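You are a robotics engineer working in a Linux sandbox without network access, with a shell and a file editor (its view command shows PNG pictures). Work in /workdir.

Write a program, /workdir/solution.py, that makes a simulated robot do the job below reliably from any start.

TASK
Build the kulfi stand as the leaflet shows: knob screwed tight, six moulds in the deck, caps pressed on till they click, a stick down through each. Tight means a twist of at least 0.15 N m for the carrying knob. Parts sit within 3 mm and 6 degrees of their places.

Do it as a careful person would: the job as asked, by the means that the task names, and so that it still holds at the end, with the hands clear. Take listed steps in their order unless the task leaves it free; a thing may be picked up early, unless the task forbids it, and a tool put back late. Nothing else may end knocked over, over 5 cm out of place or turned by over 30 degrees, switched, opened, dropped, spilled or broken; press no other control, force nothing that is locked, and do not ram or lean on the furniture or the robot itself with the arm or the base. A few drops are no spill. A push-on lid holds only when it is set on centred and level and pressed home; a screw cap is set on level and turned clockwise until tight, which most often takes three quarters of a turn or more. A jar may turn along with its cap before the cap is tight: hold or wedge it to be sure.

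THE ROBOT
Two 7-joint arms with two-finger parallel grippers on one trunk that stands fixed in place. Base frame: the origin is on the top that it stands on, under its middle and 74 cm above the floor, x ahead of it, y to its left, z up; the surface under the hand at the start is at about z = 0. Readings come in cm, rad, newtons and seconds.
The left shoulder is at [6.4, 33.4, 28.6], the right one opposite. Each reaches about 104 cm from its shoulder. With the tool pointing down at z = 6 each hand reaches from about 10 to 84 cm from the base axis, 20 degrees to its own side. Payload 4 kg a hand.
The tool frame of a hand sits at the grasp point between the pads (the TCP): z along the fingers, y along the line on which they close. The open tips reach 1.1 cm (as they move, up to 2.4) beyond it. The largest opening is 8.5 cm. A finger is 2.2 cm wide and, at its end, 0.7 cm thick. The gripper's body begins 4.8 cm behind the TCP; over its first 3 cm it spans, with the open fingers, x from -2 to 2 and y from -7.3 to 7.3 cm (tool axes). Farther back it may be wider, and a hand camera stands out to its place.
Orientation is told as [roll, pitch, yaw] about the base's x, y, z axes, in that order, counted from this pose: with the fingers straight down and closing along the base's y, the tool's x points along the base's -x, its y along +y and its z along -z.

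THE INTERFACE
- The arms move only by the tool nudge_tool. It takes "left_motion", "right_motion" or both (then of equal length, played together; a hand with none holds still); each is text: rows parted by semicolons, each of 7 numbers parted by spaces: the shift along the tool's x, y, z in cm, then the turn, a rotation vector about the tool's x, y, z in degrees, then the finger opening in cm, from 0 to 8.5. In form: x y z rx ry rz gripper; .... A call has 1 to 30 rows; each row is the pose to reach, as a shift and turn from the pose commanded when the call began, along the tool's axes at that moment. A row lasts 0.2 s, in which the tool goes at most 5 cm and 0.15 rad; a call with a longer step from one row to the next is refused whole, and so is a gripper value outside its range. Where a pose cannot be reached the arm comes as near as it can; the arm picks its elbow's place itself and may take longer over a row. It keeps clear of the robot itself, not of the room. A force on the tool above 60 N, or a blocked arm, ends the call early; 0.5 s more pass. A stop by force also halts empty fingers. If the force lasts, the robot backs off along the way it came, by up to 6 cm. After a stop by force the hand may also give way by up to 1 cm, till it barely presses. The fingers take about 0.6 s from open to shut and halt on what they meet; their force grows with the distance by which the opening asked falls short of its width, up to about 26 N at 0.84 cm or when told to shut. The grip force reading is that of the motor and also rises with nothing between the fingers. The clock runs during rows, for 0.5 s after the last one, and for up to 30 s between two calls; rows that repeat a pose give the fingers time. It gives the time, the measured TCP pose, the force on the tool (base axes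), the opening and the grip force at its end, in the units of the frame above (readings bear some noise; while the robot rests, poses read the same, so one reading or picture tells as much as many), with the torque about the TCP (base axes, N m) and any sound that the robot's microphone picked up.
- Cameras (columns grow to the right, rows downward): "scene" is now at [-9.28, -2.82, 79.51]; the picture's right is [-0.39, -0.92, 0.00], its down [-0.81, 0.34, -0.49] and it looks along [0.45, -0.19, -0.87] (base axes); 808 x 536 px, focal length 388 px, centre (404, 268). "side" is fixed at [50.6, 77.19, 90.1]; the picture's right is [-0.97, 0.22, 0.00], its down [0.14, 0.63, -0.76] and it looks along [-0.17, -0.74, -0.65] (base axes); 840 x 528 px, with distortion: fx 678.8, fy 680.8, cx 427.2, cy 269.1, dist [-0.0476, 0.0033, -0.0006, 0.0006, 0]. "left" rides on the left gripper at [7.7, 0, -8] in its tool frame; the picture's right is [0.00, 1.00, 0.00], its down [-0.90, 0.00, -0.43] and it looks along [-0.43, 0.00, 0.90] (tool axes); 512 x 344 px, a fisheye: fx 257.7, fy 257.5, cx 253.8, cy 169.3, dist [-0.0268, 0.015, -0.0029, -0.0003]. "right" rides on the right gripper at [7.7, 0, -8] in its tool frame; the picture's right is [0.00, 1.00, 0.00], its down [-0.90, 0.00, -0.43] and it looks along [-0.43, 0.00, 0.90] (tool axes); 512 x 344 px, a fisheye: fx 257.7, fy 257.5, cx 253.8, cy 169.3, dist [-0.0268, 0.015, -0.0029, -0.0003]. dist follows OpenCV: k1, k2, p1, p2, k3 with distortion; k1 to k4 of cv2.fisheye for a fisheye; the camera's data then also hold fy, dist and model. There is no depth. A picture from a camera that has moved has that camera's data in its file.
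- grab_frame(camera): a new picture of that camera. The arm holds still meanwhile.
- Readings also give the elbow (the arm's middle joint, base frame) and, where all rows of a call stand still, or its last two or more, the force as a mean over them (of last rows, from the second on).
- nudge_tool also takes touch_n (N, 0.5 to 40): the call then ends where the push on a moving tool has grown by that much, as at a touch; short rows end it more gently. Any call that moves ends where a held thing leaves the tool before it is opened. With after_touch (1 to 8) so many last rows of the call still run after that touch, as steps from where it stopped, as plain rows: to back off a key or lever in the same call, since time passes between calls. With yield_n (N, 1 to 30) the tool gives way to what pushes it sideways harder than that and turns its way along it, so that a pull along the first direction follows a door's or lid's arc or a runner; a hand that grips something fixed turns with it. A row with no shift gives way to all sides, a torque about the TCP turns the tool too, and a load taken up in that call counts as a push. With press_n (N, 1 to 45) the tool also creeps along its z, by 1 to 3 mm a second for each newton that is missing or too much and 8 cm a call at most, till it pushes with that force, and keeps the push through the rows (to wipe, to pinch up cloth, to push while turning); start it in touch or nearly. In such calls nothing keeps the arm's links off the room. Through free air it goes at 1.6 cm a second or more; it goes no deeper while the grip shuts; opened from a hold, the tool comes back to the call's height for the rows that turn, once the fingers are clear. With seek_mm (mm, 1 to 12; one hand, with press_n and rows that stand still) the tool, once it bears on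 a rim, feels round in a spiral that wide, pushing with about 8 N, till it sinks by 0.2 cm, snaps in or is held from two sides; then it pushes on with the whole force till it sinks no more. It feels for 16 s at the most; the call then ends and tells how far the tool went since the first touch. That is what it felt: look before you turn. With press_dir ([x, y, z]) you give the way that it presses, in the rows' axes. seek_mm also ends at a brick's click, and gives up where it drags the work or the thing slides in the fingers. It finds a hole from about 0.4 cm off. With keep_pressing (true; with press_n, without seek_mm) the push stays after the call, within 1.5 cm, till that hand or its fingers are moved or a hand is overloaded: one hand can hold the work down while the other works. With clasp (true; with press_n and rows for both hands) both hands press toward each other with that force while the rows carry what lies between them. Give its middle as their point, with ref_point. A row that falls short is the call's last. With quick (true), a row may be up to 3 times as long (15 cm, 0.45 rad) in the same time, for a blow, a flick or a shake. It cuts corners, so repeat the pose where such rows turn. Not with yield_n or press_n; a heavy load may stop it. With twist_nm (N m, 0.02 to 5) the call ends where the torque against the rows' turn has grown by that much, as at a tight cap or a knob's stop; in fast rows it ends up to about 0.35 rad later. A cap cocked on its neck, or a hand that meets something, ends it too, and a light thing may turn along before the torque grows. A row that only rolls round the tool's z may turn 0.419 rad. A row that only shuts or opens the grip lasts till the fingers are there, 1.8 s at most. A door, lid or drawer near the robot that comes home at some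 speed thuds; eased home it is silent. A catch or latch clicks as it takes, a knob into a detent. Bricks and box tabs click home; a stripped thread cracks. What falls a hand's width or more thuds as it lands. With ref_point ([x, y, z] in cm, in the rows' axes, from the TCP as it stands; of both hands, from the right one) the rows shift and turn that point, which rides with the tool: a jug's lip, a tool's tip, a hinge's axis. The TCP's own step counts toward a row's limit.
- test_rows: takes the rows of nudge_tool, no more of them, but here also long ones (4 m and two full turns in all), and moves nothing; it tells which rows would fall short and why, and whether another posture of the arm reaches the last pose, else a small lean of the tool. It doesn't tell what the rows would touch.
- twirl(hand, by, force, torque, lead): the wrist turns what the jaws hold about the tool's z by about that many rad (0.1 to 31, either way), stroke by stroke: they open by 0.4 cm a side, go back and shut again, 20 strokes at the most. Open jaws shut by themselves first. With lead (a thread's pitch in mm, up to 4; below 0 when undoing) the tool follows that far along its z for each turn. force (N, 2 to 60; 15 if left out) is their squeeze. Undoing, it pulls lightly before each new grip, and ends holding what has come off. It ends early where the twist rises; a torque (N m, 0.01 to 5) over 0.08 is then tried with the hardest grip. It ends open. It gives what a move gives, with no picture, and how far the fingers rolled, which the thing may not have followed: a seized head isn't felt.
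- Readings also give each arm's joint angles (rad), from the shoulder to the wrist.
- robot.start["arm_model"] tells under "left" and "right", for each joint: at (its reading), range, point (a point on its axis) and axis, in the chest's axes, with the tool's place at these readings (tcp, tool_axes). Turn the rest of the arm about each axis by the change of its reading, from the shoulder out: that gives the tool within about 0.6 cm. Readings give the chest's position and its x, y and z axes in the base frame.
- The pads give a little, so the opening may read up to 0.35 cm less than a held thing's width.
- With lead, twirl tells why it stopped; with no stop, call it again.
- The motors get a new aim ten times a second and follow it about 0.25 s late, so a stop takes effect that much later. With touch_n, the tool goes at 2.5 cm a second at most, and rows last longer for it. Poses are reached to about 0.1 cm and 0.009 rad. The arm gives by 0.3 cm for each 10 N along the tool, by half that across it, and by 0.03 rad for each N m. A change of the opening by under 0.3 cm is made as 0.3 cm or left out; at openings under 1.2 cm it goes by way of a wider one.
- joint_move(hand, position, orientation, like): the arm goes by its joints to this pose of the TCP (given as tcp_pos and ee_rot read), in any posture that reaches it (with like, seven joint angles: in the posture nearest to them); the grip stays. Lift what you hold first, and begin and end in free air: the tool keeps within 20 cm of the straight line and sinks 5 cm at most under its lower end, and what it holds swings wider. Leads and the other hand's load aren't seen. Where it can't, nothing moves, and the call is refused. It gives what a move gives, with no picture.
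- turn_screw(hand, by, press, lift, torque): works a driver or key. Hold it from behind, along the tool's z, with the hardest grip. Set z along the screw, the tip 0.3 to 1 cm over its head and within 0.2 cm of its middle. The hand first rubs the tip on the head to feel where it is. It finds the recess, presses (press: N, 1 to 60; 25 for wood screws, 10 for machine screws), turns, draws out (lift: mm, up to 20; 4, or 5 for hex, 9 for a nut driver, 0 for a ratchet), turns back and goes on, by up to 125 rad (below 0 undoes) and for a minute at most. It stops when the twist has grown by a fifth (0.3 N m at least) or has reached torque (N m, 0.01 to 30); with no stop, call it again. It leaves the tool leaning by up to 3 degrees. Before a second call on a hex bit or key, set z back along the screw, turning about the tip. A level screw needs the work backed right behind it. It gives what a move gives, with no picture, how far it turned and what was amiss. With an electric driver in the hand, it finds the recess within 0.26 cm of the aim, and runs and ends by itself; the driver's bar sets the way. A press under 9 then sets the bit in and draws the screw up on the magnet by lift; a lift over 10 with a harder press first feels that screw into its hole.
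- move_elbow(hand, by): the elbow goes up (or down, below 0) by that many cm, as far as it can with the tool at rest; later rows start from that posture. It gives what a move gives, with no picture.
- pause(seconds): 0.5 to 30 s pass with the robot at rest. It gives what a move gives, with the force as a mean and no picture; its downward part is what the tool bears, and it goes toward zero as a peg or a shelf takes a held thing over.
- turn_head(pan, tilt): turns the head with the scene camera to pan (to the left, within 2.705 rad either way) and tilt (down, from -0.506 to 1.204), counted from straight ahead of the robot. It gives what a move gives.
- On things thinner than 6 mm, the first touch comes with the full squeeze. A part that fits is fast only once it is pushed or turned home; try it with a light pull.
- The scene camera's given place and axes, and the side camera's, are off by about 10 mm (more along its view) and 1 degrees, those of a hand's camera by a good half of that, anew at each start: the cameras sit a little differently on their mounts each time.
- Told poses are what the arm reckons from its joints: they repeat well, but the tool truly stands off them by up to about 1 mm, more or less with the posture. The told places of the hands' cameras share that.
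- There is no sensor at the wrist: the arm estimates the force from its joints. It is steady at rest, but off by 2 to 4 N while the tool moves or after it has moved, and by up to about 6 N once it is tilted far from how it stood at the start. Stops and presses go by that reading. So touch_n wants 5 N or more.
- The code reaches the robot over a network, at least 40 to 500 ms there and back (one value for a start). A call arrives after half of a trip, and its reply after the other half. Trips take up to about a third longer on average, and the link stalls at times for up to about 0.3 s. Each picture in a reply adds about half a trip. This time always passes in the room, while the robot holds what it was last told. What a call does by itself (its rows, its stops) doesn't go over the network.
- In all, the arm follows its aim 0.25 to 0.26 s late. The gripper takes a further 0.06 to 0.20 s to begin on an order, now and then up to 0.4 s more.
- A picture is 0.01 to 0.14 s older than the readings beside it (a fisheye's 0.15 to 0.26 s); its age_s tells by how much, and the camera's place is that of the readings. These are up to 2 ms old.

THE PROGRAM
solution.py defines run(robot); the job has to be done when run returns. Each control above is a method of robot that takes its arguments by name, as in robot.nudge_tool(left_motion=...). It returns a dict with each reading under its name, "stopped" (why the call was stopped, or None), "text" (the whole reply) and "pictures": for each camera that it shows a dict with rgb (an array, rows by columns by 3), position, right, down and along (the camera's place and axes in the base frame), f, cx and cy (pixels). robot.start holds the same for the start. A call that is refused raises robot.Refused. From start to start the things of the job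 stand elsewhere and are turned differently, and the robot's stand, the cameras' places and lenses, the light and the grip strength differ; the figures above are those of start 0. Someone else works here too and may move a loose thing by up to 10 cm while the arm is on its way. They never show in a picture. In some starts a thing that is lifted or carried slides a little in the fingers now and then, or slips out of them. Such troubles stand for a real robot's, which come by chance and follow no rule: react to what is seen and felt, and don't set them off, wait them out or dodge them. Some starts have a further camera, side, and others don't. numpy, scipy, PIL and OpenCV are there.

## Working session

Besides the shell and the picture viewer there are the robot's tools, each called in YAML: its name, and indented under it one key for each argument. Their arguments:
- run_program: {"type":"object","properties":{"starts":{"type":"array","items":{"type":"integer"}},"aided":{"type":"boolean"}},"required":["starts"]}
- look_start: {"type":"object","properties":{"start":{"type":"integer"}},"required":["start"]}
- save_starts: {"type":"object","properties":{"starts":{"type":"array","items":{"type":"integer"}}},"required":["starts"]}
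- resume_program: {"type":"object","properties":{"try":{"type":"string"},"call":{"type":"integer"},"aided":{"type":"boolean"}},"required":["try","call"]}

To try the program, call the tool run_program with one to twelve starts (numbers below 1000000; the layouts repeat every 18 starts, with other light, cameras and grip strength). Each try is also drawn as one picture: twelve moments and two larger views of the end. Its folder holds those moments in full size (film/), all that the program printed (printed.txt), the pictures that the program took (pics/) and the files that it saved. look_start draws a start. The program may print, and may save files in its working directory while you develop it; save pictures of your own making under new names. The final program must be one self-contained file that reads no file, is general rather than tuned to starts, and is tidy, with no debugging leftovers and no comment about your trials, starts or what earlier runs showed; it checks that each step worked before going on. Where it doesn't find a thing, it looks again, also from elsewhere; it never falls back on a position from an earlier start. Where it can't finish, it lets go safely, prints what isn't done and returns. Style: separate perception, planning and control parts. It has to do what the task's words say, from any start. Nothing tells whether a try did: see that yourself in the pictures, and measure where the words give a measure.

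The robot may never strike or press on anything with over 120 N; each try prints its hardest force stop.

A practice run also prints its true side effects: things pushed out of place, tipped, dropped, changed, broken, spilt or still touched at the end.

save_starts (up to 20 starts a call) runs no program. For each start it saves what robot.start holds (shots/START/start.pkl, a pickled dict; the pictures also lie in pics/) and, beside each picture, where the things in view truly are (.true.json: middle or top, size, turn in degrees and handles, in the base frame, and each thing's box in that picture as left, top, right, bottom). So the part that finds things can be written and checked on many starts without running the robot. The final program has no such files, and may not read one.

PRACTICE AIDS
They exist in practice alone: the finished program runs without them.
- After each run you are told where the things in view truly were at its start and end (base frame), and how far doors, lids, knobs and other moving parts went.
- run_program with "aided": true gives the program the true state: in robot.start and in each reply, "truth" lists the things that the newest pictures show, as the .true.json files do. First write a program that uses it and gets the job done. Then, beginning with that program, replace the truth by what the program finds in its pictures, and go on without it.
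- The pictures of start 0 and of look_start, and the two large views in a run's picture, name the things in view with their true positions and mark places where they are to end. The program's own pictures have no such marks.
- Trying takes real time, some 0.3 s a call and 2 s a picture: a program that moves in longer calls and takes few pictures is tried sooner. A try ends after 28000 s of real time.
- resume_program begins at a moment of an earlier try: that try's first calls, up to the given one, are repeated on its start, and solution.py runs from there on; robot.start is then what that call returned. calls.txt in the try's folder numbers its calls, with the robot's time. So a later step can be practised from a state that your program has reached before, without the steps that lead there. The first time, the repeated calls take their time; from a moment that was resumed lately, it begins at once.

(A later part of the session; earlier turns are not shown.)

```bash
cd /workdir; ls; cat mk.sh; wc -l src/*; cat src/g_job.py
```

```text
base.py
cal_r0.npy
ds.py
e1.py
e2.py
e3.py
e5.py
ed.py
kin0.py
lg.sh
lib.py
m1.py
m2.py
m3.py
mk.sh
mock.sh
p1.py
p2.py
p3.py
p4.py
picof.py
pics
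replay.py
runs
shots
show.py
solution.py
src
src_v1
src_v2
src_v3
src_v4
start0
t_blk.py
t_cal.py
t_col.py
t_crop.py
t_find.py
t_gr.py
t_k2.py
t_kl.py
t_kn.py
t_kn2.py
t_map.py
t_mock.py
t_pics.py
t_plan.py
t_push.py
t_q.py
t_q2.py
t_resc.py
t_ring.py
t_sl.py
t_stat.py
t_stray.py
t_tr.py
t_turn.py
t_v.py
t_v2.py
t_v3.py
t_v4.py
t_w.py
t_x.py
v
vis0.py
x_drop.py
#!/bin/bash
# mk.sh [final | force "{'mould': (2,4)}"]
cd /workdir
if [ "$1" = final ]; then cat src/[a-y]_*.py > solution.py; else cat src/[a-z]_*.py > solution.py; fi
if [ "$1" = force ]; then echo "_WHEN = $2" >> solution.py; cat src/z_force.txt >> solution.py; fi
python -c "import ast;ast.parse(open('solution.py').read())" && python -m pyflakes solution.py 2>/dev/null; wc -l solution.py
   187 src/a_head.py
   186 src/b_see.py
   175 src/c_find.py
   148 src/c_stray.py
   348 src/d_scene.py
   543 src/e_plan.py
   197 src/f_control.py
   486 src/g_job.py
    88 src/z_dev.py
    44 src/z_force.txt
  2402 total


# ======================================================================================
# The job
# ======================================================================================

def search_pattern(step):
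    """Offsets at which to try a fit: the middle, then two rings round it."""
    inner, outer = unit(np.array([0, 3, 1, 4, 2, 5]) * np.pi / 3), unit(np.arange(12) * np.pi / 6)
    return np.vstack([np.zeros((1, 2)), step * inner, 2 * step * outer])


class Job:
    ATTEMPTS = 8
    SEARCH_STEP = {DECK: 0.13, KNOB: 0.13, MOULD: 0.4, CAP: 0.12, STICK: 0.35}
    STROKE, THREAD, PITCH = 4.4, 12 * np.pi, 0.125   # the knob's turn in one grip, its whole turn, and the pitch

    def __init__(self, robot):
        self.arms = {hand: Arm(robot, hand) for hand in HANDS}
        self.arm = self.arms["right"]
        self.acquainted = set()
        self.scene = Scene()
        self.planner = Planner(self.scene)
        self.rescuer = Rescuer(self.planner)
        self.lost = None

    # ---- the steps of the leaflet

    def undone(self):
        """The kinds of parts that are still to be fitted, in the leaflet's order."""
        return [kind for kind in (DECK, KNOB, MOULD, CAP, STICK) if len(self.scene.built(kind)) < kind.count]

    def next_step(self):
        if not self.scene.things:
            return self.begin
        if self.lost:
            return self.search
        steps = {DECK: self.fit_deck, KNOB: self.fit_knob, MOULD: self.fit_mould, CAP: self.fit_cap, STICK: self.fit_stick}
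        return next((steps[kind] for kind in self.undone()), None)

    def begin(self):
        for hand in ("left", "right"):
            self.arms[hand].opening = 8.5
            self.arms[hand].straighten()
        self.scene.groups += self.survey()

    def fit_deck(self):
        base = self.stand()
        if not self.arm.load:
            self.take_over(self.plan(DECK, base.xy).grasp.hand, base.xy)
            self.inspect(base)
        if self.fetch(DECK, base.xy):
            self.insert(base, lambda: base.xy)
            deck = self.let_go(base.xy, None)
            deck.riders.append(base)
            base.built = True
            self.inspect(deck)

    def fit_knob(self):
        deck = self.stand()
        if self.fetch(KNOB, deck.xy):
            self.insert(deck, lambda: deck.xy)
            self.screw()
            self.let_go(deck.xy, deck)
            self.arm.lift_elbow()
            self.inspect(deck)

    def fit_mould(self):
        deck = self.stand()
        if self.fetch(MOULD, deck.free_holes()[0]):
            self.insert(deck, lambda: deck.free_holes()[0])
            self.check(self.let_go(deck.free_holes()[0], deck))

    def fit_cap(self):
        mould = self.easiest_site(MOULD)
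        if self.fetch(CAP, mould.xy):
            self.insert(mould, lambda: mould.xy)
            if not any(self.arm.press(force) for force in (24, 30, 36)):
                raise Trouble("the cap didn't click")
            self.let_go(self.arm.foot[:2], mould)

    def fit_stick(self):
        cap = self.easiest_site(CAP)
        if self.fetch(STICK, cap.xy):
            self.insert(cap, lambda: cap.xy)
            self.check(self.let_go(cap.xy, cap))

    def stand(self):
        return (self.scene.built(DECK) or self.scene.loose(BASE))[0]

    def easiest_site(self, kind):
        """A fitted part that still lacks its next one. The farthest go first, so that the last is easy to get at."""
        return max((t for t in self.scene.built(kind) if not t.riders), key=lambda t: round(t.xy[0]))

    # ---- getting about

    def way_to(self, pose):
        """The poses that lead to a pose, or None. A twisted or cornered arm first comes out into the open."""
        arm = self.arm

        def way(goal):
            return self.planner.way(arm.hand, arm.aim, goal, arm.balls())

        if not arm.is_twisted():
            poses = way(pose)
            if poses or way(station(arm.hand, *PARK[arm.hand])):
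                return poses
        arm.straighten()
        return way(pose)

    def travel(self, pose):
        way = self.way_to(pose)
        if way is None:
            raise Trouble(f"there is no free way for the {self.arm.hand} hand")
        self.arm.follow(way)

    def approach(self, choice, height=12.0):
        """Goes to some height over the pose of a choice. If the arm can't, the planner won't choose it again."""
        self.arm.lift_elbow()
        way = self.way_to(choice.pose.raised(height))
        self.planner.refused.append(choice)
        if way is None or not self.arm.can_follow(way + [choice.pose]):
            return False
        self.arm.follow(way)
        self.planner.refused.pop()
        self.arm.lift_elbow()
        return True

    def park(self):
        self.travel(station(self.arm.hand, *PARK[self.arm.hand]))

    def change_to(self, hand):
        if hand != self.arm.hand:
            self.park()
            self.arm = self.arms[hand]

    def take_over(self, hand, xy):
        """Makes a hand the one at work. The first time, its camera is calibrated over xy."""
        self.change_to(hand)
        if hand not in self.acquainted:
            self.arm.opening = 8.5
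            spots = ((27, 1.0), (19, 2.1), (19, 0.0), (19, -2.1), (27, -1.0))
            self.scene.refine(list(self.views_from(self.planner.lookouts(hand, xy, spots))))
            self.acquainted.add(hand)

    # ---- looking

    def views_from(self, poses):
        """Takes pictures, one by one, from those of some poses to which there is a free way."""
        for way in filter(None, map(self.way_to, poses)):
            self.arm.follow(way)
            yield self.arm.look()

    def survey(self):
        """Looks over the whole table; if a part is missing, from further places, and for fallen parts."""
        views = []
        for tour in SURVEYS:
            for hand, stations in tour:
                self.change_to(hand)
                self.arm.opening = 8.5
                if views == [] and self.scene.things:
                    self.park()
                for place in stations:
                    self.arm.follow(arc(hand, self.arm.aim, station(hand, *place)))
                    views.append(self.arm.look())
            sightings = self.scene.chart(views)
            if not self.scene.missing():
                return sightings
        for kind in self.scene.missing():
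            places = [self.stand().xy] if self.scene.built(DECK) else []
            while kind in self.scene.missing():
                fallen = self.scene.track(kind, views)
                if not (fallen and self.seek(kind, fallen.middle[:2]) or places and self.seek(kind, places.pop())):
                    raise Hopeless(f"a {kind.name} can't be found")
        return sightings

    def search(self):
        """Looks for a lost part where it was last, then round the stand, then on the whole table."""
        kind, places = self.lost.kind, [self.lost.middle[:2]]
        if distance(places[0], self.stand().xy) > 6.0:
            places.append(self.stand().xy)
        found = any(self.seek(kind, xy) for xy in places)
        self.lost = None
        if not found:
            self.survey()

    def seek(self, kind, xy):
        """Looks from all sides for a missing part near xy, however it lies. Tells whether it has been found."""
        for _ in range(3):
            trips = {hand: self.planner.round_trip(hand, xy) for hand in HANDS}
            self.take_over(max(HANDS, key=lambda hand: len(trips[hand]) + 1.5 * (hand == self.arm.hand)), xy)
            self.arm.opening = 8.5
            views = list(self.views_from(trips[self.arm.hand]))
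            if self.scene.recognise(kind, views):
                return True
            fallen = self.scene.track(kind, views, xy, 28.0)
            if fallen is None:
                break
            if distance(fallen.middle, xy) < 7.0:
                self.scene.add(fallen)
                return True
            xy = fallen.middle[:2]
        return False

    def measure(self, thing, views):
        """Takes a thing's place from the first of some views that shows it. Tells whether one has."""
        for view in views:
            self.scene.refresh(view)
            if self.scene.confirm(thing, view) or self.scene.find_again(thing, view):
                return True
        return False

    def inspect(self, thing):
        """Looks at a thing from above, and from other sides if it isn't found."""
        twist = np.clip(to_polar(self.arm.hand, self.arm.aim)[3], -1.0, 1.0)
        poses = self.planner.lookouts(self.arm.hand, thing.xy, ((19, twist), (27, 0.0), (29, 1.6), (29, -1.6)))
        if self.measure(thing, self.views_from(poses)):
            return
        if thing.built or self.arm.load:
            raise Trouble(f"the {thing.kind.name} can't be seen")
        if thing.kind.grip:
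            self.lose(thing, "isn't where it was")
        self.survey()
        raise Trouble(f"the {thing.kind.name} wasn't where it had been")

    def check(self, thing):
        """Makes sure that a part that has just been let go sits in its place."""
        others = self.planner.lookouts(self.arm.hand, thing.xy, ((23, 0.0), (25, 1.6), (25, -1.6)))
        views = chain([self.arm.look()], self.views_from(others))
        if not any(self.scene.confirm(thing, view) for view in views):
            self.lose(thing, "isn't in its place")

    def lose(self, thing, how):
        self.scene.remove(thing)
        raise Lost(thing, how)

    # ---- fetching

    def plan(self, kind, site):
        """A fallen part comes first if it can be gripped, and last if it has to be pushed clear."""
        if not self.scene.loose(kind):
            self.survey()
            raise Trouble(f"a {kind.name} was missing")
        fallen = [thing for thing in self.scene.loose(kind) if thing.astray]
        upright = [thing for thing in self.scene.loose(kind) if not thing.astray]
        plans = chain((self.rescuer.plan(thing, site) for thing in fallen),
                      (self.planner.transfer(things, site, self.arm.hand) for things in [upright] if things),
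                      (self.rescuer.push(thing) for thing in fallen + upright if kind in (KNOB, CAP) or thing.astray))
        for plan in filter(None, plans):
            return plan
        raise Hopeless(f"no hand can get at a {kind.name}")

    def fetch(self, kind, site):
        """Picks a part of a kind up. Tells whether it is now in a grip in which it can go to the site."""
        if self.arm.load:
            return True
        plan = self.plan(kind, site)
        if isinstance(plan, Push):
            self.push(plan)
            return False
        self.take_over(plan.grasp.hand, plan.thing.xy if plan.stopover else site)
        pick = self.pick_fallen if plan.thing.astray else self.pick
        if pick(plan.thing, plan.grasp) and plan.stopover and not self.set_down(plan.stopover, steady=not plan.thing.astray):
            self.put_aside()
        return bool(self.arm.load)

    def pick(self, thing, grasp):
        """Tells whether an upright thing is in the hand; if it has moved, the grasp has to be planned anew."""
        arm, planned_at = self.arm, thing.xy
        guide = self.scene.loose(BLOCK)[0] if thing.kind is STICK else thing
        arm.opening = grasp.grip.opening
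        if not self.approach(grasp):
            return False
        for height in (4.0, 2.5):
            view = arm.look()
            if not self.measure(guide, [view]) and (height > 3.0 or guide.gone_from(view)):
                self.inspect(guide)
                return False
            if distance(planned_at, thing.xy) > 0.6:
                return False
            pose = grasp.pose.shifted([*(thing.xy - planned_at), 0.0])
            arm.go(pose.raised(height))
        arm.lower(arm.pose.pos[2] - pose.pos[2])
        if arm.pose.pos[2] > pose.pos[2] + 0.4 or not arm.seize(thing, grasp.grip.width):
            self.let_be(thing, grasp)
        self.scene.remove(thing)
        arm.rise(6.5 if thing.kind is STICK else 3.0)
        return True

    def pick_fallen(self, thing, grasp):
        """Tells whether a fallen thing is in the hand, clear of whatever it lay under."""
        arm, pose, width = self.arm, grasp.pose, grasp.grip.width
        arm.opening = grasp.grip.opening
        if not self.approach(grasp):
            return False
        arm.go(pose.raised(5.0))
        arm.lower(arm.pose.pos[2] - pose.pos[2] + 0.15)
        if arm.pose.pos[2] > pose.pos[2] + 0.7 or not arm.seize(grasp.grip.part(pose), width, 0.3 + 0.1 * width):
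            self.rescuer.failed.append(grasp)
            self.let_be(thing, grasp)
        self.scene.remove(thing)
        if grasp.clear:
            arm.rise(0.3)
            arm.slide(grasp.clear.pos - pose.pos - 0.3 * UP)
        arm.rise(3.0)
        return True

    def let_be(self, thing, grasp):
        self.arm.set_fingers(grasp.grip.opening)
        self.arm.rise(6.0)
        self.lose(thing, "couldn't be gripped")

    def push(self, plan):
        """Feels for the top of a part, or for the table behind it, and shifts it; it will then be looked for."""
        self.take_over(plan.start.hand, plan.thing.xy)
        arm, start = self.arm, plan.start.pose
        arm.set_fingers(0.0)
        if not self.approach(plan.start):
            return
        self.planner.refused.append(plan.start)
        arm.go(start.raised(5.0))
        met = arm.lower(arm.pose.pos[2] - start.pos[2] + (1.4 if plan.drag else 0.4))
        if arm.pose.pos[2] < start.pos[2] + 0.4:
            if not plan.drag:
                arm.rise(0.2)
                arm.slide(plan.shift)
                arm.slide(-0.5 * normed(plan.shift))
            elif met:
                arm.play([arm.aim] * 4 + arm.aim.line_to(arm.aim.shifted(plan.shift), 0.45), press_n=10.0)
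        self.scene.remove(plan.thing)
        self.lost = replace(plan.thing, xy=plan.thing.xy + 0.5 * plan.shift[:2])
        arm.rise(8.0)

    def set_down(self, down, steady):
        """Tells whether the held part has been put on the table. Unless it is sure to stand there, it will be looked for."""
        arm = self.arm
        if not self.approach(down, 3.0):
            return False
        arm.lower(arm.pose.pos[2] - down.pose.pos[2] + 0.3)
        thing = arm.release()
        if steady:
            self.scene.add(Thing(thing.kind, thing.xy, thing.yaw))
        else:
            self.lost = thing
        arm.rise(6.0)
        return True

    def put_aside(self):
        """Stands the held part on the table, or else lays it there, to be gripped anew."""
        arm, site = self.arm, self.stand().xy
        arm.rise(4.0)
        thing, grasp = arm.carried(), Choice(0.0, arm.hand, arm.aim, arm.load)
        standings = self.planner.stopovers(thing, grasp, site) if thing.kind is not STICK else ()
        for down in chain(islice(standings, 4), islice(self.rescuer.layings(thing, grasp, site), 4)):
            if self.set_down(down, steady=False):
                return

    # ---- fitting

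    def insert(self, guide, site):
        """Brings the held part to a site, which goes with the guide, and lowers it in till it stands."""
        arm, kind = self.arm, self.arm.load.kind
        self.sight(guide, site)
        deep = kind in (MOULD, STICK)
        inside = HOME[kind] + 2.5 if deep else HOME[kind] + 1.5 if kind is DECK else ENTRY[kind] - 0.25
        step, hover = self.SEARCH_STEP[kind], ENTRY[kind] + (2.5 if deep else 0.7)
        for offset in search_pattern(step)[:deep if arm.slid else None]:
            arm.go(arm.aim.shifted(at_height(site() + offset, hover) - arm.foot))
            arm.centre(site() + offset, step / 2)
            met = arm.lower(arm.foot[2] - HOME[kind] + 0.6)
            if met and HOME[kind] + 1.5 < arm.foot[2] < ENTRY[kind] - 1.0:
                met = arm.lower(arm.foot[2] - HOME[kind] + 0.6, 8.0)
            if not met:
                arm.rise(hover - arm.foot[2])
                break
            if arm.foot[2] < inside:
                return
            hover = max(arm.foot[2], ENTRY[kind]) + 0.7
            arm.rise(hover - arm.foot[2])
        why = "has slid in the fingers" if arm.slid else "didn't go in"
        self.put_aside()
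        raise Trouble(f"the {kind.name} {why}")

    def sight(self, guide, site):
        """Measures the guide, looking past the held part, and ends high over the site."""
        arm, kind = self.arm, self.arm.load.kind
        twist = self.STROKE / 2 if kind is KNOB else 0.0 if kind is DECK else to_polar(arm.hand, arm.aim)[3]
        for _ in range(3):
            planned_at = site()
            choice = self.planner.hold(arm.hand, arm.load, planned_at, HOME[kind], None, twist, kind in (KNOB, DECK))
            if choice is None:
                self.put_aside()
                raise Trouble(f"the {arm.hand} hand can't reach the stand")
            tallest = max(t.foot + t.kind.height for t in self.scene.things if t.built or t.kind is BASE)
            above = choice.pose.raised(tallest + 2.7 - HOME[kind])
            aside = [0.0, 19.0 * -INWARD[arm.hand], -5.0] if kind is DECK else [-5.0, 0.0, 0.0]
            if abs(above.lean) > 0.3 or not self.measure(guide, self.views_from([above.shifted(above.axes @ aside)])):
                self.inspect(guide)
            if distance(planned_at, site()) < 1.0:
                self.travel(above.shifted([*(site() - planned_at), 0.0]))
                if arm.slid:
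                    arm.look()
                return
        raise Trouble("the stand doesn't keep its place")

    def screw(self):
        """Turns the knob clockwise, stroke by stroke, till the twist has stopped several strokes running at once.

        The twist is only estimated, so more stops are wanted as long as the knob hasn't made the thread's whole turn.
        """
        arm, turned_in, stops = self.arm, 0.0, 0
        while turned_in < 1.6 * self.THREAD:
            start = arm.aim
            step = 0.2 if turned_in < 0.8 * self.THREAD else 0.15
            angle = arm.roll(self.STROKE, self.STROKE * self.PITCH / (2 * np.pi), step, twist_nm=2 * TIGHT)
            turned_in += angle
            stops = stops + 1 if angle < 0.6 else int(angle < self.STROKE)
            if stops >= (3 if turned_in > self.THREAD else 7):
                return
            knob = arm.release()
            arm.roll(-angle, 0.0, 0.2)
            arm.go(start.at(z=arm.pose.pos[2]))
            if not arm.seize(knob, KNOB.width):
                raise Lost(knob, "has come off")
        raise Trouble("the knob doesn't get tight")

    def let_go(self, xy, onto):
        held = self.arm.release()
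        thing = self.scene.add(Thing(held.kind, np.array(xy), held.yaw, HOME[held.kind], built=True), onto)
        self.arm.rise(6.0)
        return thing

    # ---- the whole

    def work(self):
        """Takes step after step, and after a setback tries again from where things then are."""
        setbacks = idle = 0
        while step := self.next_step():
            fitted = sum(thing.built for thing in self.scene.things)
            try:
                step()
            except Trouble as trouble:
                print(f"Setback: {trouble}.")
                self.lost = trouble.thing if isinstance(trouble, Lost) else self.lost
                setbacks += 1
                self.back_off()
            idle += 1
            if sum(thing.built for thing in self.scene.things) > fitted:
                setbacks = idle = 0
            if setbacks > self.ATTEMPTS or idle > 5 * self.ATTEMPTS:
                raise Hopeless("the same step fails again and again")

    def back_off(self):
        try:
            self.arm.rise(float(np.clip(36.0 - self.arm.pose.pos[2], 0.5, 5.0)))
        except Lost as lost:
            self.lost = lost.thing

    def withdraw(self):
        """Puts down what is still held and takes the hand away from the work."""
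        arm = self.arm
        with suppress(Trouble):
            if arm.load:
                self.put_aside()
        with suppress(Trouble):
            if arm.load:
                arm.lower(arm.carried().hull()[:, 2].min() + 0.5)
                arm.release()
        try:
            self.park()
        except Trouble:
            with suppress(Trouble):
                arm.rise(max(32.0 - arm.pose.pos[2], 0.5))

    def run(self):
        try:
            self.work()
            print("The kulfi stand is built.")
        except (Hopeless, Trouble) as reason:
            lacking = (f"{kind.count - len(self.scene.built(kind))} x {kind.name}" for kind in self.undone())
            print(f"Stopped: {reason}. Not fitted: {', '.join(lacking)}.")
        self.withdraw()


def run(robot):
    Job(robot).run()
```

```bash
cd /workdir; cat src/e_plan.py
```

```text
# ======================================================================================
# Planning
# ======================================================================================

SHOULDERS = {"right": np.array([6.0, -33.0, 28.58]), "left": np.array([6.0, 33.0, 28.58])}
INWARD = {"right": 1.0, "left": -1.0}
UPPER_ARM, FOREARM, HAND_LENGTH = 42.08, 31.43, 30.95
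JOINT_LIMITS = np.array([2.6, 2.1, 3.0, 2.5, 2.6, 1.98, 2.8])
HILL_SLOPE, HILL_TOP = 2.5, 28.0

# The camera, the gripper's body and the wrist as balls: x, y, z in the tool frame and radius.
HAND_BALLS = np.array([(7.7, -1.0, -9.3, 2.7), (7.7, 1.0, -9.3, 2.7), (4.5, 0.0, -9.8, 3.0),
                       *((0.0, 0.0, z, 4.3) for z in (-11.0, -14.0, -17.0, -20.0)),
                       *((0.0, 0.0, z, 5.5) for z in (-24.0, -27.5, -31.0))])

# Poses round a shoulder: azimuth toward the other arm, radius, height, twist of the hand.
PARK = {"right": (-1.15, 35, 34, 0.0), "left": (-0.4, 35, 35, 0.0)}
UPRIGHT = (0.0, 31, 36, 0.0)
HUBS = ((0.4, 40, 32, 0.0), (-0.5, 40, 32, 0.0))
SURVEYS = (
    (("left", ((0.0, 40, 32, 0.0), (0.3, 32, 26, -1.4), (0.7, 48, 32, 0.0), (0.8, 36, 26, 1.4), (1.05, 32, 30, 0.0))),
     ("right", ((-1.3, 36, 34, 0.0), (-0.73, 48, 32, 0.0), (-0.6, 36, 26, 1.4), (-0.1, 44, 32, 0.0),
                (0.15, 32, 26, -1.4), (0.6, 48, 32, 0.0), (0.75, 36, 26, 1.4), (1.0, 32, 30, 0.0)))),
    (("left", ((-0.2, 34, 28, -1.0), (0.2, 46, 30, 0.8), (0.6, 30, 28, 0.6), (1.0, 42, 28, -0.9))),
     ("right", ((-1.1, 46, 30, -0.8), (-1.0, 28, 28, 0.0), (-0.45, 50, 30, -1.4), (-0.3, 28, 28, 0.0),
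                (0.3, 44, 30, 1.0), (0.5, 28, 28, -0.3), (1.0, 42, 28, -0.9)))),
)


def joint_angles(hand, pose):
    """The arm's posture with the elbow straight over the line from shoulder to wrist."""
    wrist = pose.pos - HAND_LENGTH * pose.axes[:, 2] - SHOULDERS[hand]
    swing = np.arctan2(wrist[1], wrist[0])
    elbow = np.arccos(np.clip((wrist @ wrist - UPPER_ARM ** 2 - FOREARM ** 2) / (2 * UPPER_ARM * FOREARM), -1, 1))
    lift = np.arctan2(np.hypot(*wrist[:2]), wrist[2]) \
        - np.arctan2(FOREARM * np.sin(elbow), UPPER_ARM + FOREARM * np.cos(elbow))
    rest = Rotation.from_euler("ZY", [swing, lift + elbow]).as_matrix().T @ pose.axes @ np.diag([-1, -1, 1])
    roll = np.arctan2(rest[1, 2], rest[0, 2])
    rest = Rotation.from_euler("Z", -roll).as_matrix() @ rest
    bend, spin = np.arctan2(rest[0, 2], rest[2, 2]), np.arctan2(rest[1, 0], rest[1, 1])
    side = INWARD[hand]
    return np.array([side * swing, lift, 0.0, elbow, -side * roll, bend, -side * spin])


def reaches(hand, pose):
    """Whether the joints allow a pose, with the arm clear of the mast and of the other shoulder.

    The wrist has to be wound the same way as the hand is twisted, and can't bend sideways if it is nearly straight.
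    An upper arm that stands straight up lets the elbow swing away under a leaning hand.
    """
    angles = _, lift, _, elbow, roll, bend, spin = joint_angles(hand, pose)
    shoulder, twist = SHOULDERS[hand][:2], to_polar(hand, pose)[3]
    arm = np.linspace(shoulder, (pose.pos - HAND_LENGTH * pose.axes[:, 2])[:2], 20)
    return elbow > 0.35 and np.all(abs(angles) < JOINT_LIMITS) and abs(roll + spin - INWARD[hand] * twist) < np.pi \
        and (bend > 0.25 or abs(roll) < 0.6) and (lift > 0.12 or abs(pose.lean) < 0.8) \
        and np.linalg.norm(arm - MAST, axis=1).min() > 10.5 and distance(arm[-1], shoulder * [1, -1]) > 16.0


def azimuth(hand, xy):
    return float(np.arctan2(*(xy[:2] - SHOULDERS[hand][:2])[::-1]))


def to_polar(hand, pose):
    """Azimuth, radius, height, twist and lean of a pose round a shoulder."""
    swing = azimuth(hand, pose.pos)
    return np.array([swing, distance(pose.pos, SHOULDERS[hand]), pose.pos[2], wrap(pose.heading - swing), pose.lean])


def from_polar(hand, polar):
    swing, radius, z, twist, lean = polar
    return Pose.pointing(at_height(SHOULDERS[hand][:2] + radius * unit(swing), z), swing + twist, lean)


def station(hand, swing, radius, z, twist):
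    return from_polar(hand, (INWARD[hand] * swing, radius, z, INWARD[hand] * twist, 0.0))


def arc(hand, start, goal, bulge=0.0):
    """Poses from start to goal that swing round the shoulder, so the arm keeps its posture."""
    a, b = to_polar(hand, start), to_polar(hand, goal)
    swing, radius, z, twist, lean = b - a
    length = np.linalg.norm([swing * (max(a[1], b[1]) + bulge), abs(radius) + np.pi * bulge, z])
    count = int(max(length / 4.0, np.hypot(swing + twist, lean) / 0.13, abs(swing) / 0.13)) + 1
    return [from_polar(hand, a + (b - a) * share + [0, bulge * np.sin(np.pi * share), 0, 0, 0])
            for share in np.arange(1, count + 1) / count]


def forearm(hand, pose):
    """Points from near the wrist to the elbow."""
    swing, lift = joint_angles(hand, pose)[:2]
    elbow = SHOULDERS[hand] + UPPER_ARM * at_height(np.sin(lift) * unit(INWARD[hand] * swing), np.cos(lift))
    return np.linspace(pose.place([0, 0, -HAND_LENGTH]), elbow, 7)[1:]


def to_hills(ground, points):
    """How far points are from whatever isn't bare table, taken as a steep hill with a flat top."""
    to_slope = (HILL_SLOPE * ground.room_at(points[:, :2]) + points[:, 2]) / np.hypot(HILL_SLOPE, 1)
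    return np.maximum(to_slope, points[:, 2] - HILL_TOP)


def as_balls(points):
    return np.column_stack([points, np.zeros(len(points))])


@cache
def hand_balls(opening):
    """Points all over the fingers, closest together at their tips, and balls for the rest of the hand."""
    fingers = np.vstack([box_points(box, 0.8 + 0.1 * abs(box[0][2])) for box in finger_boxes(opening)])
    return np.vstack([as_balls(fingers), HAND_BALLS])


@dataclass
class Grip:
    """How a part sits in the hand: its foot and its axis in the tool frame."""
    kind: Kind
    foot: np.ndarray
    axis: np.ndarray
    width: float
    yaw: float

    @staticmethod
    def on(thing, pose, width):
        return Grip(thing.kind, pose.local(thing.point(0.0)), thing.axis @ pose.axes, width, thing.yaw - pose.heading)

    @staticmethod
    def usual(kind, lean=0.0):
        """The grip on an upright part. A leaning hand takes it near the lower corner of its pads."""
        tip, aside = tip_reach(kind.width), 0.7 if lean else 0.0
        pose = Pose.pointing((kind.grip - tip + (1.1 - aside) * abs(np.sin(lean))) * UP, 0.0, lean)
        return Grip.on(Thing(kind, np.zeros(2)), pose.shifted(-pose.axes @ [aside, 0.0, tip]), kind.width)

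    def shut(self):
        """The grip once the pads have brought the part into line between them."""
        return replace(self, foot=self.foot * [1, 0, 1], axis=normed(self.axis * [1, 0, 1]))

    @property
    def opening(self):
        return round(max(self.kind.opening, self.width + 1.7), 1)

    @property
    def lean(self):
        """The hand's lean at which the part is upright."""
        return float(np.arctan2(self.axis[0], -self.axis[2]))

    def lean_for(self, tilt):
        """The least lean of the hand that gives the part a tilt."""
        return min(wrap(self.lean + tilt), wrap(self.lean - tilt), key=abs)

    def part(self, pose=Pose(np.zeros(3), np.eye(3))):
        foot = pose.place(self.foot)
        return Thing(self.kind, foot[:2], pose.heading + self.yaw, foot[2], axis=pose.axes @ self.axis)

    def anchor(self, lean):
        """The point of the tool frame that lies under the part's middle, level with its lowest point."""
        pose = Pose.pointing(np.zeros(3), 0.0, lean)
        part = self.part(pose)
        return pose.local(at_height(part.middle[:2], part.hull()[:, 2].min()))

    def balls(self):
        return np.vstack([hand_balls(round(self.width, 1)), as_balls(self.part().hull())])

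    def pinches(self):
        """Whether the part would be in the way of the open hand."""
        hull = self.part().hull()
        return any(((hull > low) & (hull < high)).all(axis=1).any() for low, high in finger_boxes(self.opening))


class Obstacles:
    """The known parts and the trunk as upright bodies, whatever isn't bare table as hills, and a wall behind."""

    def __init__(self, scene, ignored=()):
        self.ground = scene.ground
        self.drums = np.vstack([TRUNK] + [t.drums() for t in scene.things if t not in ignored and t.kind is not BLOCK])
        self.blocks = scene.loose(BLOCK)

    def gaps(self, pose, balls):
        """The least distance from some balls to the table, the hills, the wall and each body near them."""
        points, radii = pose.place(balls[:, :3]), balls[:, 3]
        low, high = points.min(axis=0)[:2], points.max(axis=0)[:2]
        outside = np.maximum(low - self.drums[:, :2], self.drums[:, :2] - high).max(axis=1)
        drums = self.drums[outside - self.drums[:, 2] < 8.0]
        aside = np.linalg.norm(points[:, None, :2] - drums[:, :2], axis=2) - drums[:, 2]
        aside = np.column_stack([aside, *(block.gap_to(points[:, :2]) - 0.1 for block in self.blocks)])
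        above = points[:, 2:] - np.append(drums[:, 3], [BLOCK.height] * len(self.blocks))
        to_bodies = np.hypot(np.maximum(aside, 0), np.maximum(above, 0)) + np.minimum(np.maximum(aside, above), 0)
        to_wall = self.ground.far_edge - 2.0 - points[:, 0]
        return (np.column_stack([points[:, 2], to_hills(self.ground, points), to_wall, to_bodies]) - radii[:, None]).min(axis=0)

    def crowding(self, pose, opening, least=0.3):
        """A cost for how near the open hand comes to things; infinite if it is nearer than least."""
        table, hills, *others = self.gaps(pose, hand_balls(opening))
        if min(table, hills + 1.3, *others) < least:
            return np.inf
        return (np.maximum(2.5 - np.array([hills, *others]), 0) ** 2).sum()


@dataclass
class Choice:
    cost: float
    hand: str
    pose: Pose
    grip: Grip
    clear: Pose = None   # where to draw the part before it is lifted

    def is_like(self, hand, pose, angle):
        return self.hand == hand and distance(self.pose.pos, pose.pos) < 1.0 and np.linalg.norm(self.pose.turn_to(pose)) < angle


@dataclass
class Transfer:
    """How to fetch a part. With a stopover it is set down there to be gripped anew."""
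    cost: float
    thing: Thing
    grasp: Choice
    stopover: Choice = None


@dataclass
class Push:
    """A level stroke of the shut fingertips: behind a part or, to drag it, on top of it."""
    thing: Thing
    start: Choice
    shift: np.ndarray
    drag: bool


def cheapest(options):
    return min(filter(None, options), key=lambda option: option.cost, default=None)


class Planner:
    LEANS = (-0.2, -0.35, -0.5, -0.65)
    DETOUR = 4.0

    def __init__(self, scene):
        self.scene = scene
        self.refused = []

    def allows(self, hand, pose):
        """Whether the arm reaches a pose with its wrist clear of the wall and its forearm clear of the hills."""
        ground, wrist = self.scene.ground, pose.place([0, 0, -HAND_LENGTH])
        return reaches(hand, pose) and wrist[0] < ground.far_edge - 11.0 \
            and (wrist[2] > HILL_TOP + 3.0 or to_hills(ground, forearm(hand, pose)).min() > 6.0)

    def can_work(self, hand, pose, lift=12.0):
        """Whether a hand may go down to a pose and rise from it again."""
        return self.allows(hand, pose) and reaches(hand, pose.raised(lift)) \
            and not any(choice.is_like(hand, pose, 0.25) for choice in self.refused)

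    def hold(self, hand, grip, xy, z, lean=None, twist=0.0, keen=False, ignored=()):
        """The roomiest pose that has a gripped part over xy with its lowest point at z, or None.

        Unless the hand's lean is given, the part is upright.
        """
        below = [t for t in self.scene.things if distance(t.xy, xy) < 1.0]
        obstacles = Obstacles(self.scene, [*below, *ignored])
        lean = grip.lean if lean is None else lean
        anchor, choices = grip.anchor(lean), []
        for turn in np.arange(-3.0, 3.1, 0.2):
            pose = Pose.pointing(at_height(xy, z), azimuth(hand, xy) + turn, lean)
            pose = pose.shifted(-pose.axes @ anchor)
            if self.can_work(hand, pose, 17.0 if grip.kind is STICK else 12.0):
                cost = obstacles.crowding(pose, grip.opening) + 0.1 * turn ** 2 + 3 * abs(lean)
                choices.append(Choice(cost + (20 if keen else 0.15) * abs(turn - twist), hand, pose, grip))
        return cheapest(choice for choice in choices if choice.cost < np.inf)

    def placers(self, kind, site):
        return [hand for hand in HANDS if self.hold(hand, Grip.usual(kind), site, HOME[kind])]

    def transfer(self, things, site, hand_at_work):
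        """The easiest way to bring one of some like, upright things to a site on the stand."""
        kind = things[0].kind
        placers = self.placers(kind, site)

        def toll(hand, *places):
            stretch = max(distance(xy, SHOULDERS[hand]) for xy in places)
            return max(stretch - 58, 0) + 3 * (hand != hand_at_work) + 2 * (hand != "right")

        plans = []
        for thing, hand in product(things, placers):
            grasp = self.hold(hand, Grip.usual(kind), thing.xy, thing.foot)
            if grasp:
                cost = grasp.cost + toll(hand, thing.xy, site) + 0.02 * distance(thing.xy, site)
                plans.append(Transfer(cost, thing, grasp))
        if kind not in (DECK, STICK) and all(plan.cost > self.DETOUR for plan in plans):
            for thing, hand in product(things, HANDS):
                grasp = cheapest(self.hold(hand, Grip.usual(kind, lean), thing.xy, thing.foot) for lean in (0, *self.LEANS))
                if grasp and (grasp.pose.lean < -0.1 or hand not in placers or toll(hand, site) > 6):
                    for down in islice(self.stopovers(thing, grasp, site), 1):
                        cost = self.DETOUR + grasp.cost + down.cost + toll(hand, thing.xy)
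                        plans.append(Transfer(cost, thing, grasp, down))
        return cheapest(plans)

    def stopovers(self, thing, grasp, site, lean=None):
        """Poses that set a grasped thing down on a bare spot from which it can be brought to the site, best first."""
        hand, kind, upright = grasp.hand, thing.kind, lean is None
        placers = self.placers(kind, site) or [hand]
        placer = min(placers, key=lambda other: distance(site, SHOULDERS[other]) + 10 * (other != hand))
        spots = self.scene.ground.xy[::3, ::3].reshape(-1, 2)
        room = np.min([self.scene.ground.room_at(spots) - 2] +
                      [t.gap_to(spots) for t in self.scene.things if t is not thing], axis=0)
        room -= kind.radius if upright else max(kind.radius, kind.length / 2)
        cost = 0.03 * (np.linalg.norm(spots - thing.xy, axis=1) + np.linalg.norm(spots - site, axis=1)) \
            + 0.3 * np.maximum(7 - room, 0) ** 2
        spans = {other: np.linalg.norm(spots - SHOULDERS[other][:2], axis=1) for other in HANDS}
        usable = np.flatnonzero((room > 2.0) & (abs(spans[placer] - 43) < 14) & (spans[hand] < 60))
        twist = to_polar(hand, grasp.pose)[3]
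        for i in sorted(usable, key=lambda i: cost[i])[:25]:
            down = self.hold(hand, grasp.grip, spots[i], 0.0 if upright else 0.5, lean, twist, ignored=[thing])
            if down and self.hold(placer, Grip.usual(kind), spots[i], 0.0, ignored=[thing]) \
                    and self.route(hand, grasp.pose.raised(3.0), down.pose.raised(3.0), grasp.grip.balls(), [thing]):
                yield down

    def route(self, hand, start, goal, balls, ignored=()):
        """Up, round the shoulder and down again, as low as leaves room for the hand's balls; or None."""
        obstacles = Obstacles(self.scene, ignored)
        if obstacles.gaps(goal, balls).min() < 0.0:
            return None
        best, best_gap = None, 0.0
        levelling = (False, True) if max(abs(start.lean), abs(goal.lean)) > 0.1 else (False,)
        heights = np.arange(min(start.pos[2], goal.pos[2]), 44.0, 1.5)
        for level, bulge, cruise in product(levelling, (0.0, 5.0, 10.0), heights):
            rise, fall = (pose.at(z=max(pose.pos[2], cruise)) for pose in (start, goal))
            across = arc(hand, rise.levelled(), fall.levelled(), bulge) if level else arc(hand, rise, fall, bulge)
            if level:
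                across = rise.line_to(rise.levelled()) + across + fall.levelled().line_to(fall)
            gap = 2.5
            for pose in [rise] + across:
                gap = min(gap, obstacles.gaps(pose, balls).min())
                if gap <= best_gap:
                    break
            if gap > best_gap and all(self.allows(hand, pose) for pose in across[2:]):
                best, best_gap = start.line_to(rise) + across + fall.line_to(goal, 3.0), gap + 0.3
            if best_gap > 2.5:
                break
        return best

    def way(self, hand, start, goal, balls):
        """The route to a goal or, if there is none, two routes that meet out in the open; or None."""
        if direct := self.route(hand, start, goal, balls):
            return direct
        for hub in (station(hand, *place) for place in HUBS):
            legs = self.route(hand, start, hub, balls), self.route(hand, hub, goal, balls)
            if all(legs):
                return legs[0] + legs[1]
        return None

    def lookout(self, hand, xy, z, twist, back=0.0):
        """The pose over a place, or back from it on the camera's side, if that is in reach and has room."""
        heading = azimuth(hand, xy) + twist
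        pose = Pose.pointing(at_height(xy + back * unit(heading), z), heading)
        return pose if self.allows(hand, pose) and Obstacles(self.scene).gaps(pose, hand_balls(8.5)).min() > 1.5 else None

    def lookouts(self, hand, xy, spots):
        return list(filter(None, (self.lookout(hand, xy, *spot) for spot in spots)))

    def round_trip(self, hand, xy):
        """Poses from which the camera sees a place from all sides."""
        sides = [self.lookouts(hand, xy, [(z, twist, back) for back in (9.0, 3.0, -5.0) for z in (20.0, 26.0, 32.0)])[:1]
                 for twist in (-2.3, -1.15, 0.0, 1.15, 2.3)]
        return [pose for side in sides for pose in side]


class Rescuer:
    """Plans how to get a fallen part upright again."""

    HEIGHTS = {KNOB: (1.55,), MOULD: (5.0, 6.5, 3.0), CAP: (0.5, 1.6), STICK: (12.4, 11.2, 13.0, 9.0, 6.8)}
    RESTING = {KNOB: np.pi / 2, MOULD: 1.46, CAP: np.pi, STICK: np.pi / 2}
    BITES = (1.3, 0.8, 0.45, 0.22)
    LEANS = (0.0, 0.25, -0.25, 0.5, -0.5, 0.75)
    TOPPLES = 1.05   # a cap that is let go with less tilt than this falls upright

    def __init__(self, planner):
        self.planner, self.scene = planner, planner.scene
        self.failed = []

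    @staticmethod
    def fingertips_at(point, heading, lean, opening):
        """The pose that has the fingertips at a point, or the pads' lower corner if the hand leans."""
        pose, corner = Pose.pointing(point, heading, lean), 1.1 * abs(np.sin(lean))
        return pose.shifted((corner - tip_reach(opening)) * pose.axes[:, 2] + corner * (1 + np.cos(lean)) * UP)

    def grasps(self, thing, ignored=()):
        """The ways to grip a fallen part across its axis, easiest first."""
        kind, grasps = thing.kind, []
        obstacles = Obstacles(self.scene, [thing, *ignored])
        tip = thing.point(kind.length)
        ends = [thing, Thing(kind, tip[:2], foot=tip[2], axis=-thing.axis)] if kind is STICK else [thing]
        headings = np.arctan2(thing.axis[1], thing.axis[0]) + np.arange(16) * np.pi / 8
        headings = headings[abs(unit(headings + np.pi / 2) @ thing.axis[:2]) < 0.25]
        leans = (*self.LEANS, 1.25) if kind is CAP else self.LEANS
        for part, height, heading, lean in product(ends, self.HEIGHTS[kind], headings, leans):
            width = 2 * (kind.radius_at(height) if height < kind.length else kind.tiers[-1][0])
            touching = self.fingertips_at(part.point(height), heading, lean, width)
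            hands = [hand for hand in HANDS if self.planner.can_work(hand, touching)]
            for bite in self.BITES if hands else ():
                pose = touching.raised(-bite)
                grip = Grip.on(part, pose, width)
                cost = obstacles.crowding(pose, grip.opening, 0.02)
                if cost < np.inf and not grip.pinches():
                    cost = 0.3 * cost + 3 * abs(lean) - 2 * bite + 0.5 * self.HEIGHTS[kind].index(height)
                    way = self.way_out(part, pose)
                    if all(obstacles.crowding(step, round(width, 1), 0.02) < np.inf for step in way):
                        grasps += [Choice(cost + self.toll(hand, pose), hand, pose, grip.shut(), way[-1] if way else None)
                                   for hand in hands if all(self.planner.can_work(hand, step) for step in way[-1:])]
                    break
        return sorted(grasps, key=lambda grasp: grasp.cost + 2 * abs(grasp.grip.lean))

    def toll(self, hand, pose):
        """A cost for stretching, and for doing again what has failed."""
        return 0.03 * distance(pose.pos, SHOULDERS[hand]) + 4 * sum(choice.is_like(hand, pose, 0.4) for choice in self.failed)

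    def way_out(self, part, pose):
        """Poses that draw a part, gripped at a pose, level from under the stand's overhangs; none if it lies free."""
        roofs = [t for t in self.scene.things if t.built and t.kind in (DECK, MOULD, CAP)]
        hull, way = part.hull(), []
        if part.kind is STICK:
            outward = normed(part.axis * (1 - UP))
        else:
            outward = normed(at_height(part.middle[:2] - roofs[0].xy, 0.0)) if roofs else UP
        while any(((np.linalg.norm(hull[:, :2] - t.xy, axis=1) < t.kind.radius + 0.2 * bool(way))
                   & (hull[:, 2] < t.top[2] - 1.0)).any() for t in roofs) and len(way) < 16:
            hull = hull + 1.5 * outward
            way.append(pose.shifted(1.5 * (len(way) + 1) * outward + 0.3 * UP))
        return way

    def righting(self, thing, grasps, site):
        """A grasp with which a stick can go straight into its cap, or another part be stood on the table."""
        tried = set()
        for grasp in grasps:
            hand, grip = grasp.hand, grasp.grip
            lean = float(np.clip(grip.lean, -0.85, 1.65))
            if thing.kind is STICK:
                home = self.planner.hold(hand, grip, site, HOME[STICK], ignored=[thing])
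                if home and home.pose.place([0, 0, 2.0])[2] > ENTRY[STICK] + 1.4 and self.planner.route(
                        hand, grasp.pose.raised(3.0), home.pose.raised(16.5), grip.balls(), [thing]):
                    return Transfer(grasp.cost, thing, grasp)
            elif abs(grip.lean - lean) < (self.TOPPLES if thing.kind is CAP else 0.01) and (hand, round(lean, 1)) not in tried:
                tried.add((hand, round(lean, 1)))
                for down in self.planner.stopovers(thing, grasp, site, None if lean == grip.lean else lean):
                    return Transfer(grasp.cost, thing, grasp, down)
        return None

    def laying_lean(self, grip):
        """The lean of the hand at which a gripped part would rest on the table, and the nearest that can be had."""
        lean = grip.lean_for(self.RESTING.get(grip.kind, 0.0))
        return lean, float(np.clip(lean, -0.6, 1.1))

    def layings(self, thing, grasp, site):
        """Poses that put a grasped part on the table without righting it."""
        return self.planner.stopovers(thing, grasp, site, self.laying_lean(grasp.grip)[1])

    def plan(self, thing, site):
        """Rights the part if that can be done from where it lies; if not, lays it where it can. None if neither works."""
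        grasps = self.grasps(thing)
        if plan := self.righting(thing, grasps, site):
            return plan
        for grasp in sorted(grasps, key=lambda grasp: grasp.cost + 10 * np.ptp(self.laying_lean(grasp.grip)))[:4]:
            for down in islice(self.layings(thing, grasp, site), 0, None, 3):
                laid = grasp.grip.part(down.pose.raised(-0.5))
                if self.righting(laid, self.grasps(laid, [thing]), site):
                    return Transfer(grasp.cost, thing, grasp, down)
        return self.shifting(thing, site) if thing.kind is KNOB else None

    def shifting(self, knob, site):
        """The knob is as long as it is wide, so however it lies it can be carried into the open like an upright one."""
        low = knob.hull()[:, 2].min()
        grasp = cheapest(self.planner.hold(hand, Grip.usual(KNOB, lean), knob.middle[:2], low, ignored=[knob])
                         for hand, lean in product(HANDS, (0.0, *Planner.LEANS)))
        downs = self.planner.stopovers(knob, grasp, site) if grasp else ()
        return next((Transfer(grasp.cost, knob, grasp, down) for down in downs if distance(down.pose.pos, knob.xy) > 4.0), None)

    def openness(self, thing, others):
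        """How freely a fallen part lies: the room round the best place to grip it, less what it runs into."""
        def room_at(points):
            gaps = [t.gap_to(points) for t in others] + [np.linalg.norm(points - drum[:2], axis=1) - drum[2] for drum in TRUNK]
            return np.min([self.scene.ground.room_at(points), *gaps], axis=0)

        places = thing.point(np.array([1.0, 12.5] if thing.kind is STICK else [0.6 * thing.kind.length]))[:, :2]
        spans = np.linalg.norm(places[:, None] - [shoulder[:2] for shoulder in SHOULDERS.values()], axis=2)
        stretch = np.maximum(abs(spans - 38) - 18, 0).min(axis=1)
        return (np.minimum(room_at(places), 10.0) - stretch).max() + 3 * min(room_at(thing.hull()[:, :2]).min() - 0.3, 0.0)

    @staticmethod
    def pushed(thing, height, shift):
        """Where a part ends that is pushed at some height of its axis; off its middle, it turns as it slides."""
        length, across = thing.kind.length, normed(np.cross(UP, thing.axis))
        lever, sideways = height - length / 2, (shift @ across) * across
        share = 1 / (lever ** 2 + length ** 2 / 12)
        return stray(thing.kind, thing.middle + shift - lever ** 2 * share * sideways, normed(thing.axis + lever * share * sideways))

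    def strokes(self, thing):
        """Ways to shift a part: the height on its axis that is touched, the shift, and whether it is dragged.

        A part on its side would roll under the fingertips, so it is only dragged lengthwise.
        """
        length, along = thing.kind.length, np.arctan2(thing.axis[1], thing.axis[0])
        if abs(thing.axis[2]) > 0.9:
            ways = list(product([length / 2], np.arange(16) * np.pi / 8, (False, True)))
        else:
            ways = [(0.0, 0.0, False), (length, np.pi, False), (0.7, np.pi, True), (length - 0.7, 0.0, True)]
            shares = (0.12, 0.5, 0.88) if length > 5.0 else (0.5,)
            ways += product(length * np.array(shares), np.pi / 2 * np.array([-1.3, -1, -0.7, 0.7, 1, 1.3]), [False])
        return [(height, at_height(far * unit(along + turn), 0.0), drag) for (height, turn, drag), far in product(ways, (3.5, 7.0, 10.0))
                if thing.point(height)[2] < thing.kind.radius + 1.5 and (far < 10.0 or turn % np.pi == 0)]

    def push(self, thing):
        """A stroke that brings a fallen part farther out into the open, or None."""
        others, strokes = [t for t in self.scene.things if t is not thing], self.strokes(thing)
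        now = self.openness(thing, others)
        gains = [self.openness(self.pushed(thing, height, shift), others) - now for height, shift, _ in strokes]
        pushes = (self.stroke(thing, *strokes[i]) for i in np.argsort(gains)[::-1] if gains[i] > 0.8)
        return next(filter(None, pushes), None)

    def beginnings(self, thing, height, way, drag):
        """Poses from which to make a stroke, each with how far it stands back from the part."""
        contact, kind = thing.point(height), thing.kind
        turns = np.arctan2(way[1], way[0]) + np.arange(0, 32, 1 if drag else 2) * np.pi / 16
        if drag:
            contact[2] = thing.hull()[:, 2].max() if abs(thing.axis[2]) > 0.9 else contact[2] + kind.radius_at(height)
            for lean, heading in product(self.LEANS[:3], turns):
                pose = Pose.pointing(contact, heading, lean)
                if lean == 0 or abs(pose.axes[:, 1] @ thing.axis) < 0.95:
                    yield pose.shifted(pose.axes @ [1.1 * np.sign(lean), 0.0, -tip_reach(0.0)]), 0.0
        else:
            behind = at_height(contact[:2], 0.15) - (0.9 + kind.radius_at(height) * (0 < height < kind.length)) * way
            for lean, back, heading in product(self.LEANS, (0.4, 1.0, 2.2), turns):
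                yield self.fingertips_at(behind - back * way, heading, lean, 0.0), back

    def stroke(self, thing, height, shift, drag):
        """How to make a stroke, if there is room for a hand at its start and along its way; else None."""
        beside = Obstacles(self.scene, [thing])
        first = beside if drag else Obstacles(self.scene)
        for start, back in self.beginnings(thing, height, normed(shift), drag):
            whole = shift + back * normed(shift)
            if first.crowding(start, 0.0, -0.1) < np.inf and \
                    all(beside.crowding(start.shifted(share * whole), 0.0, -0.1) < np.inf for share in (1.0, 0.5, 0.25, 0.75)):
                for hand in sorted(HANDS, key=lambda hand: distance(start.pos, SHOULDERS[hand])):
                    if self.planner.can_work(hand, start) and self.planner.can_work(hand, start.shifted(whole)):
                        return Push(thing, Choice(0.0, hand, start, None), whole, drag)
        return None
```

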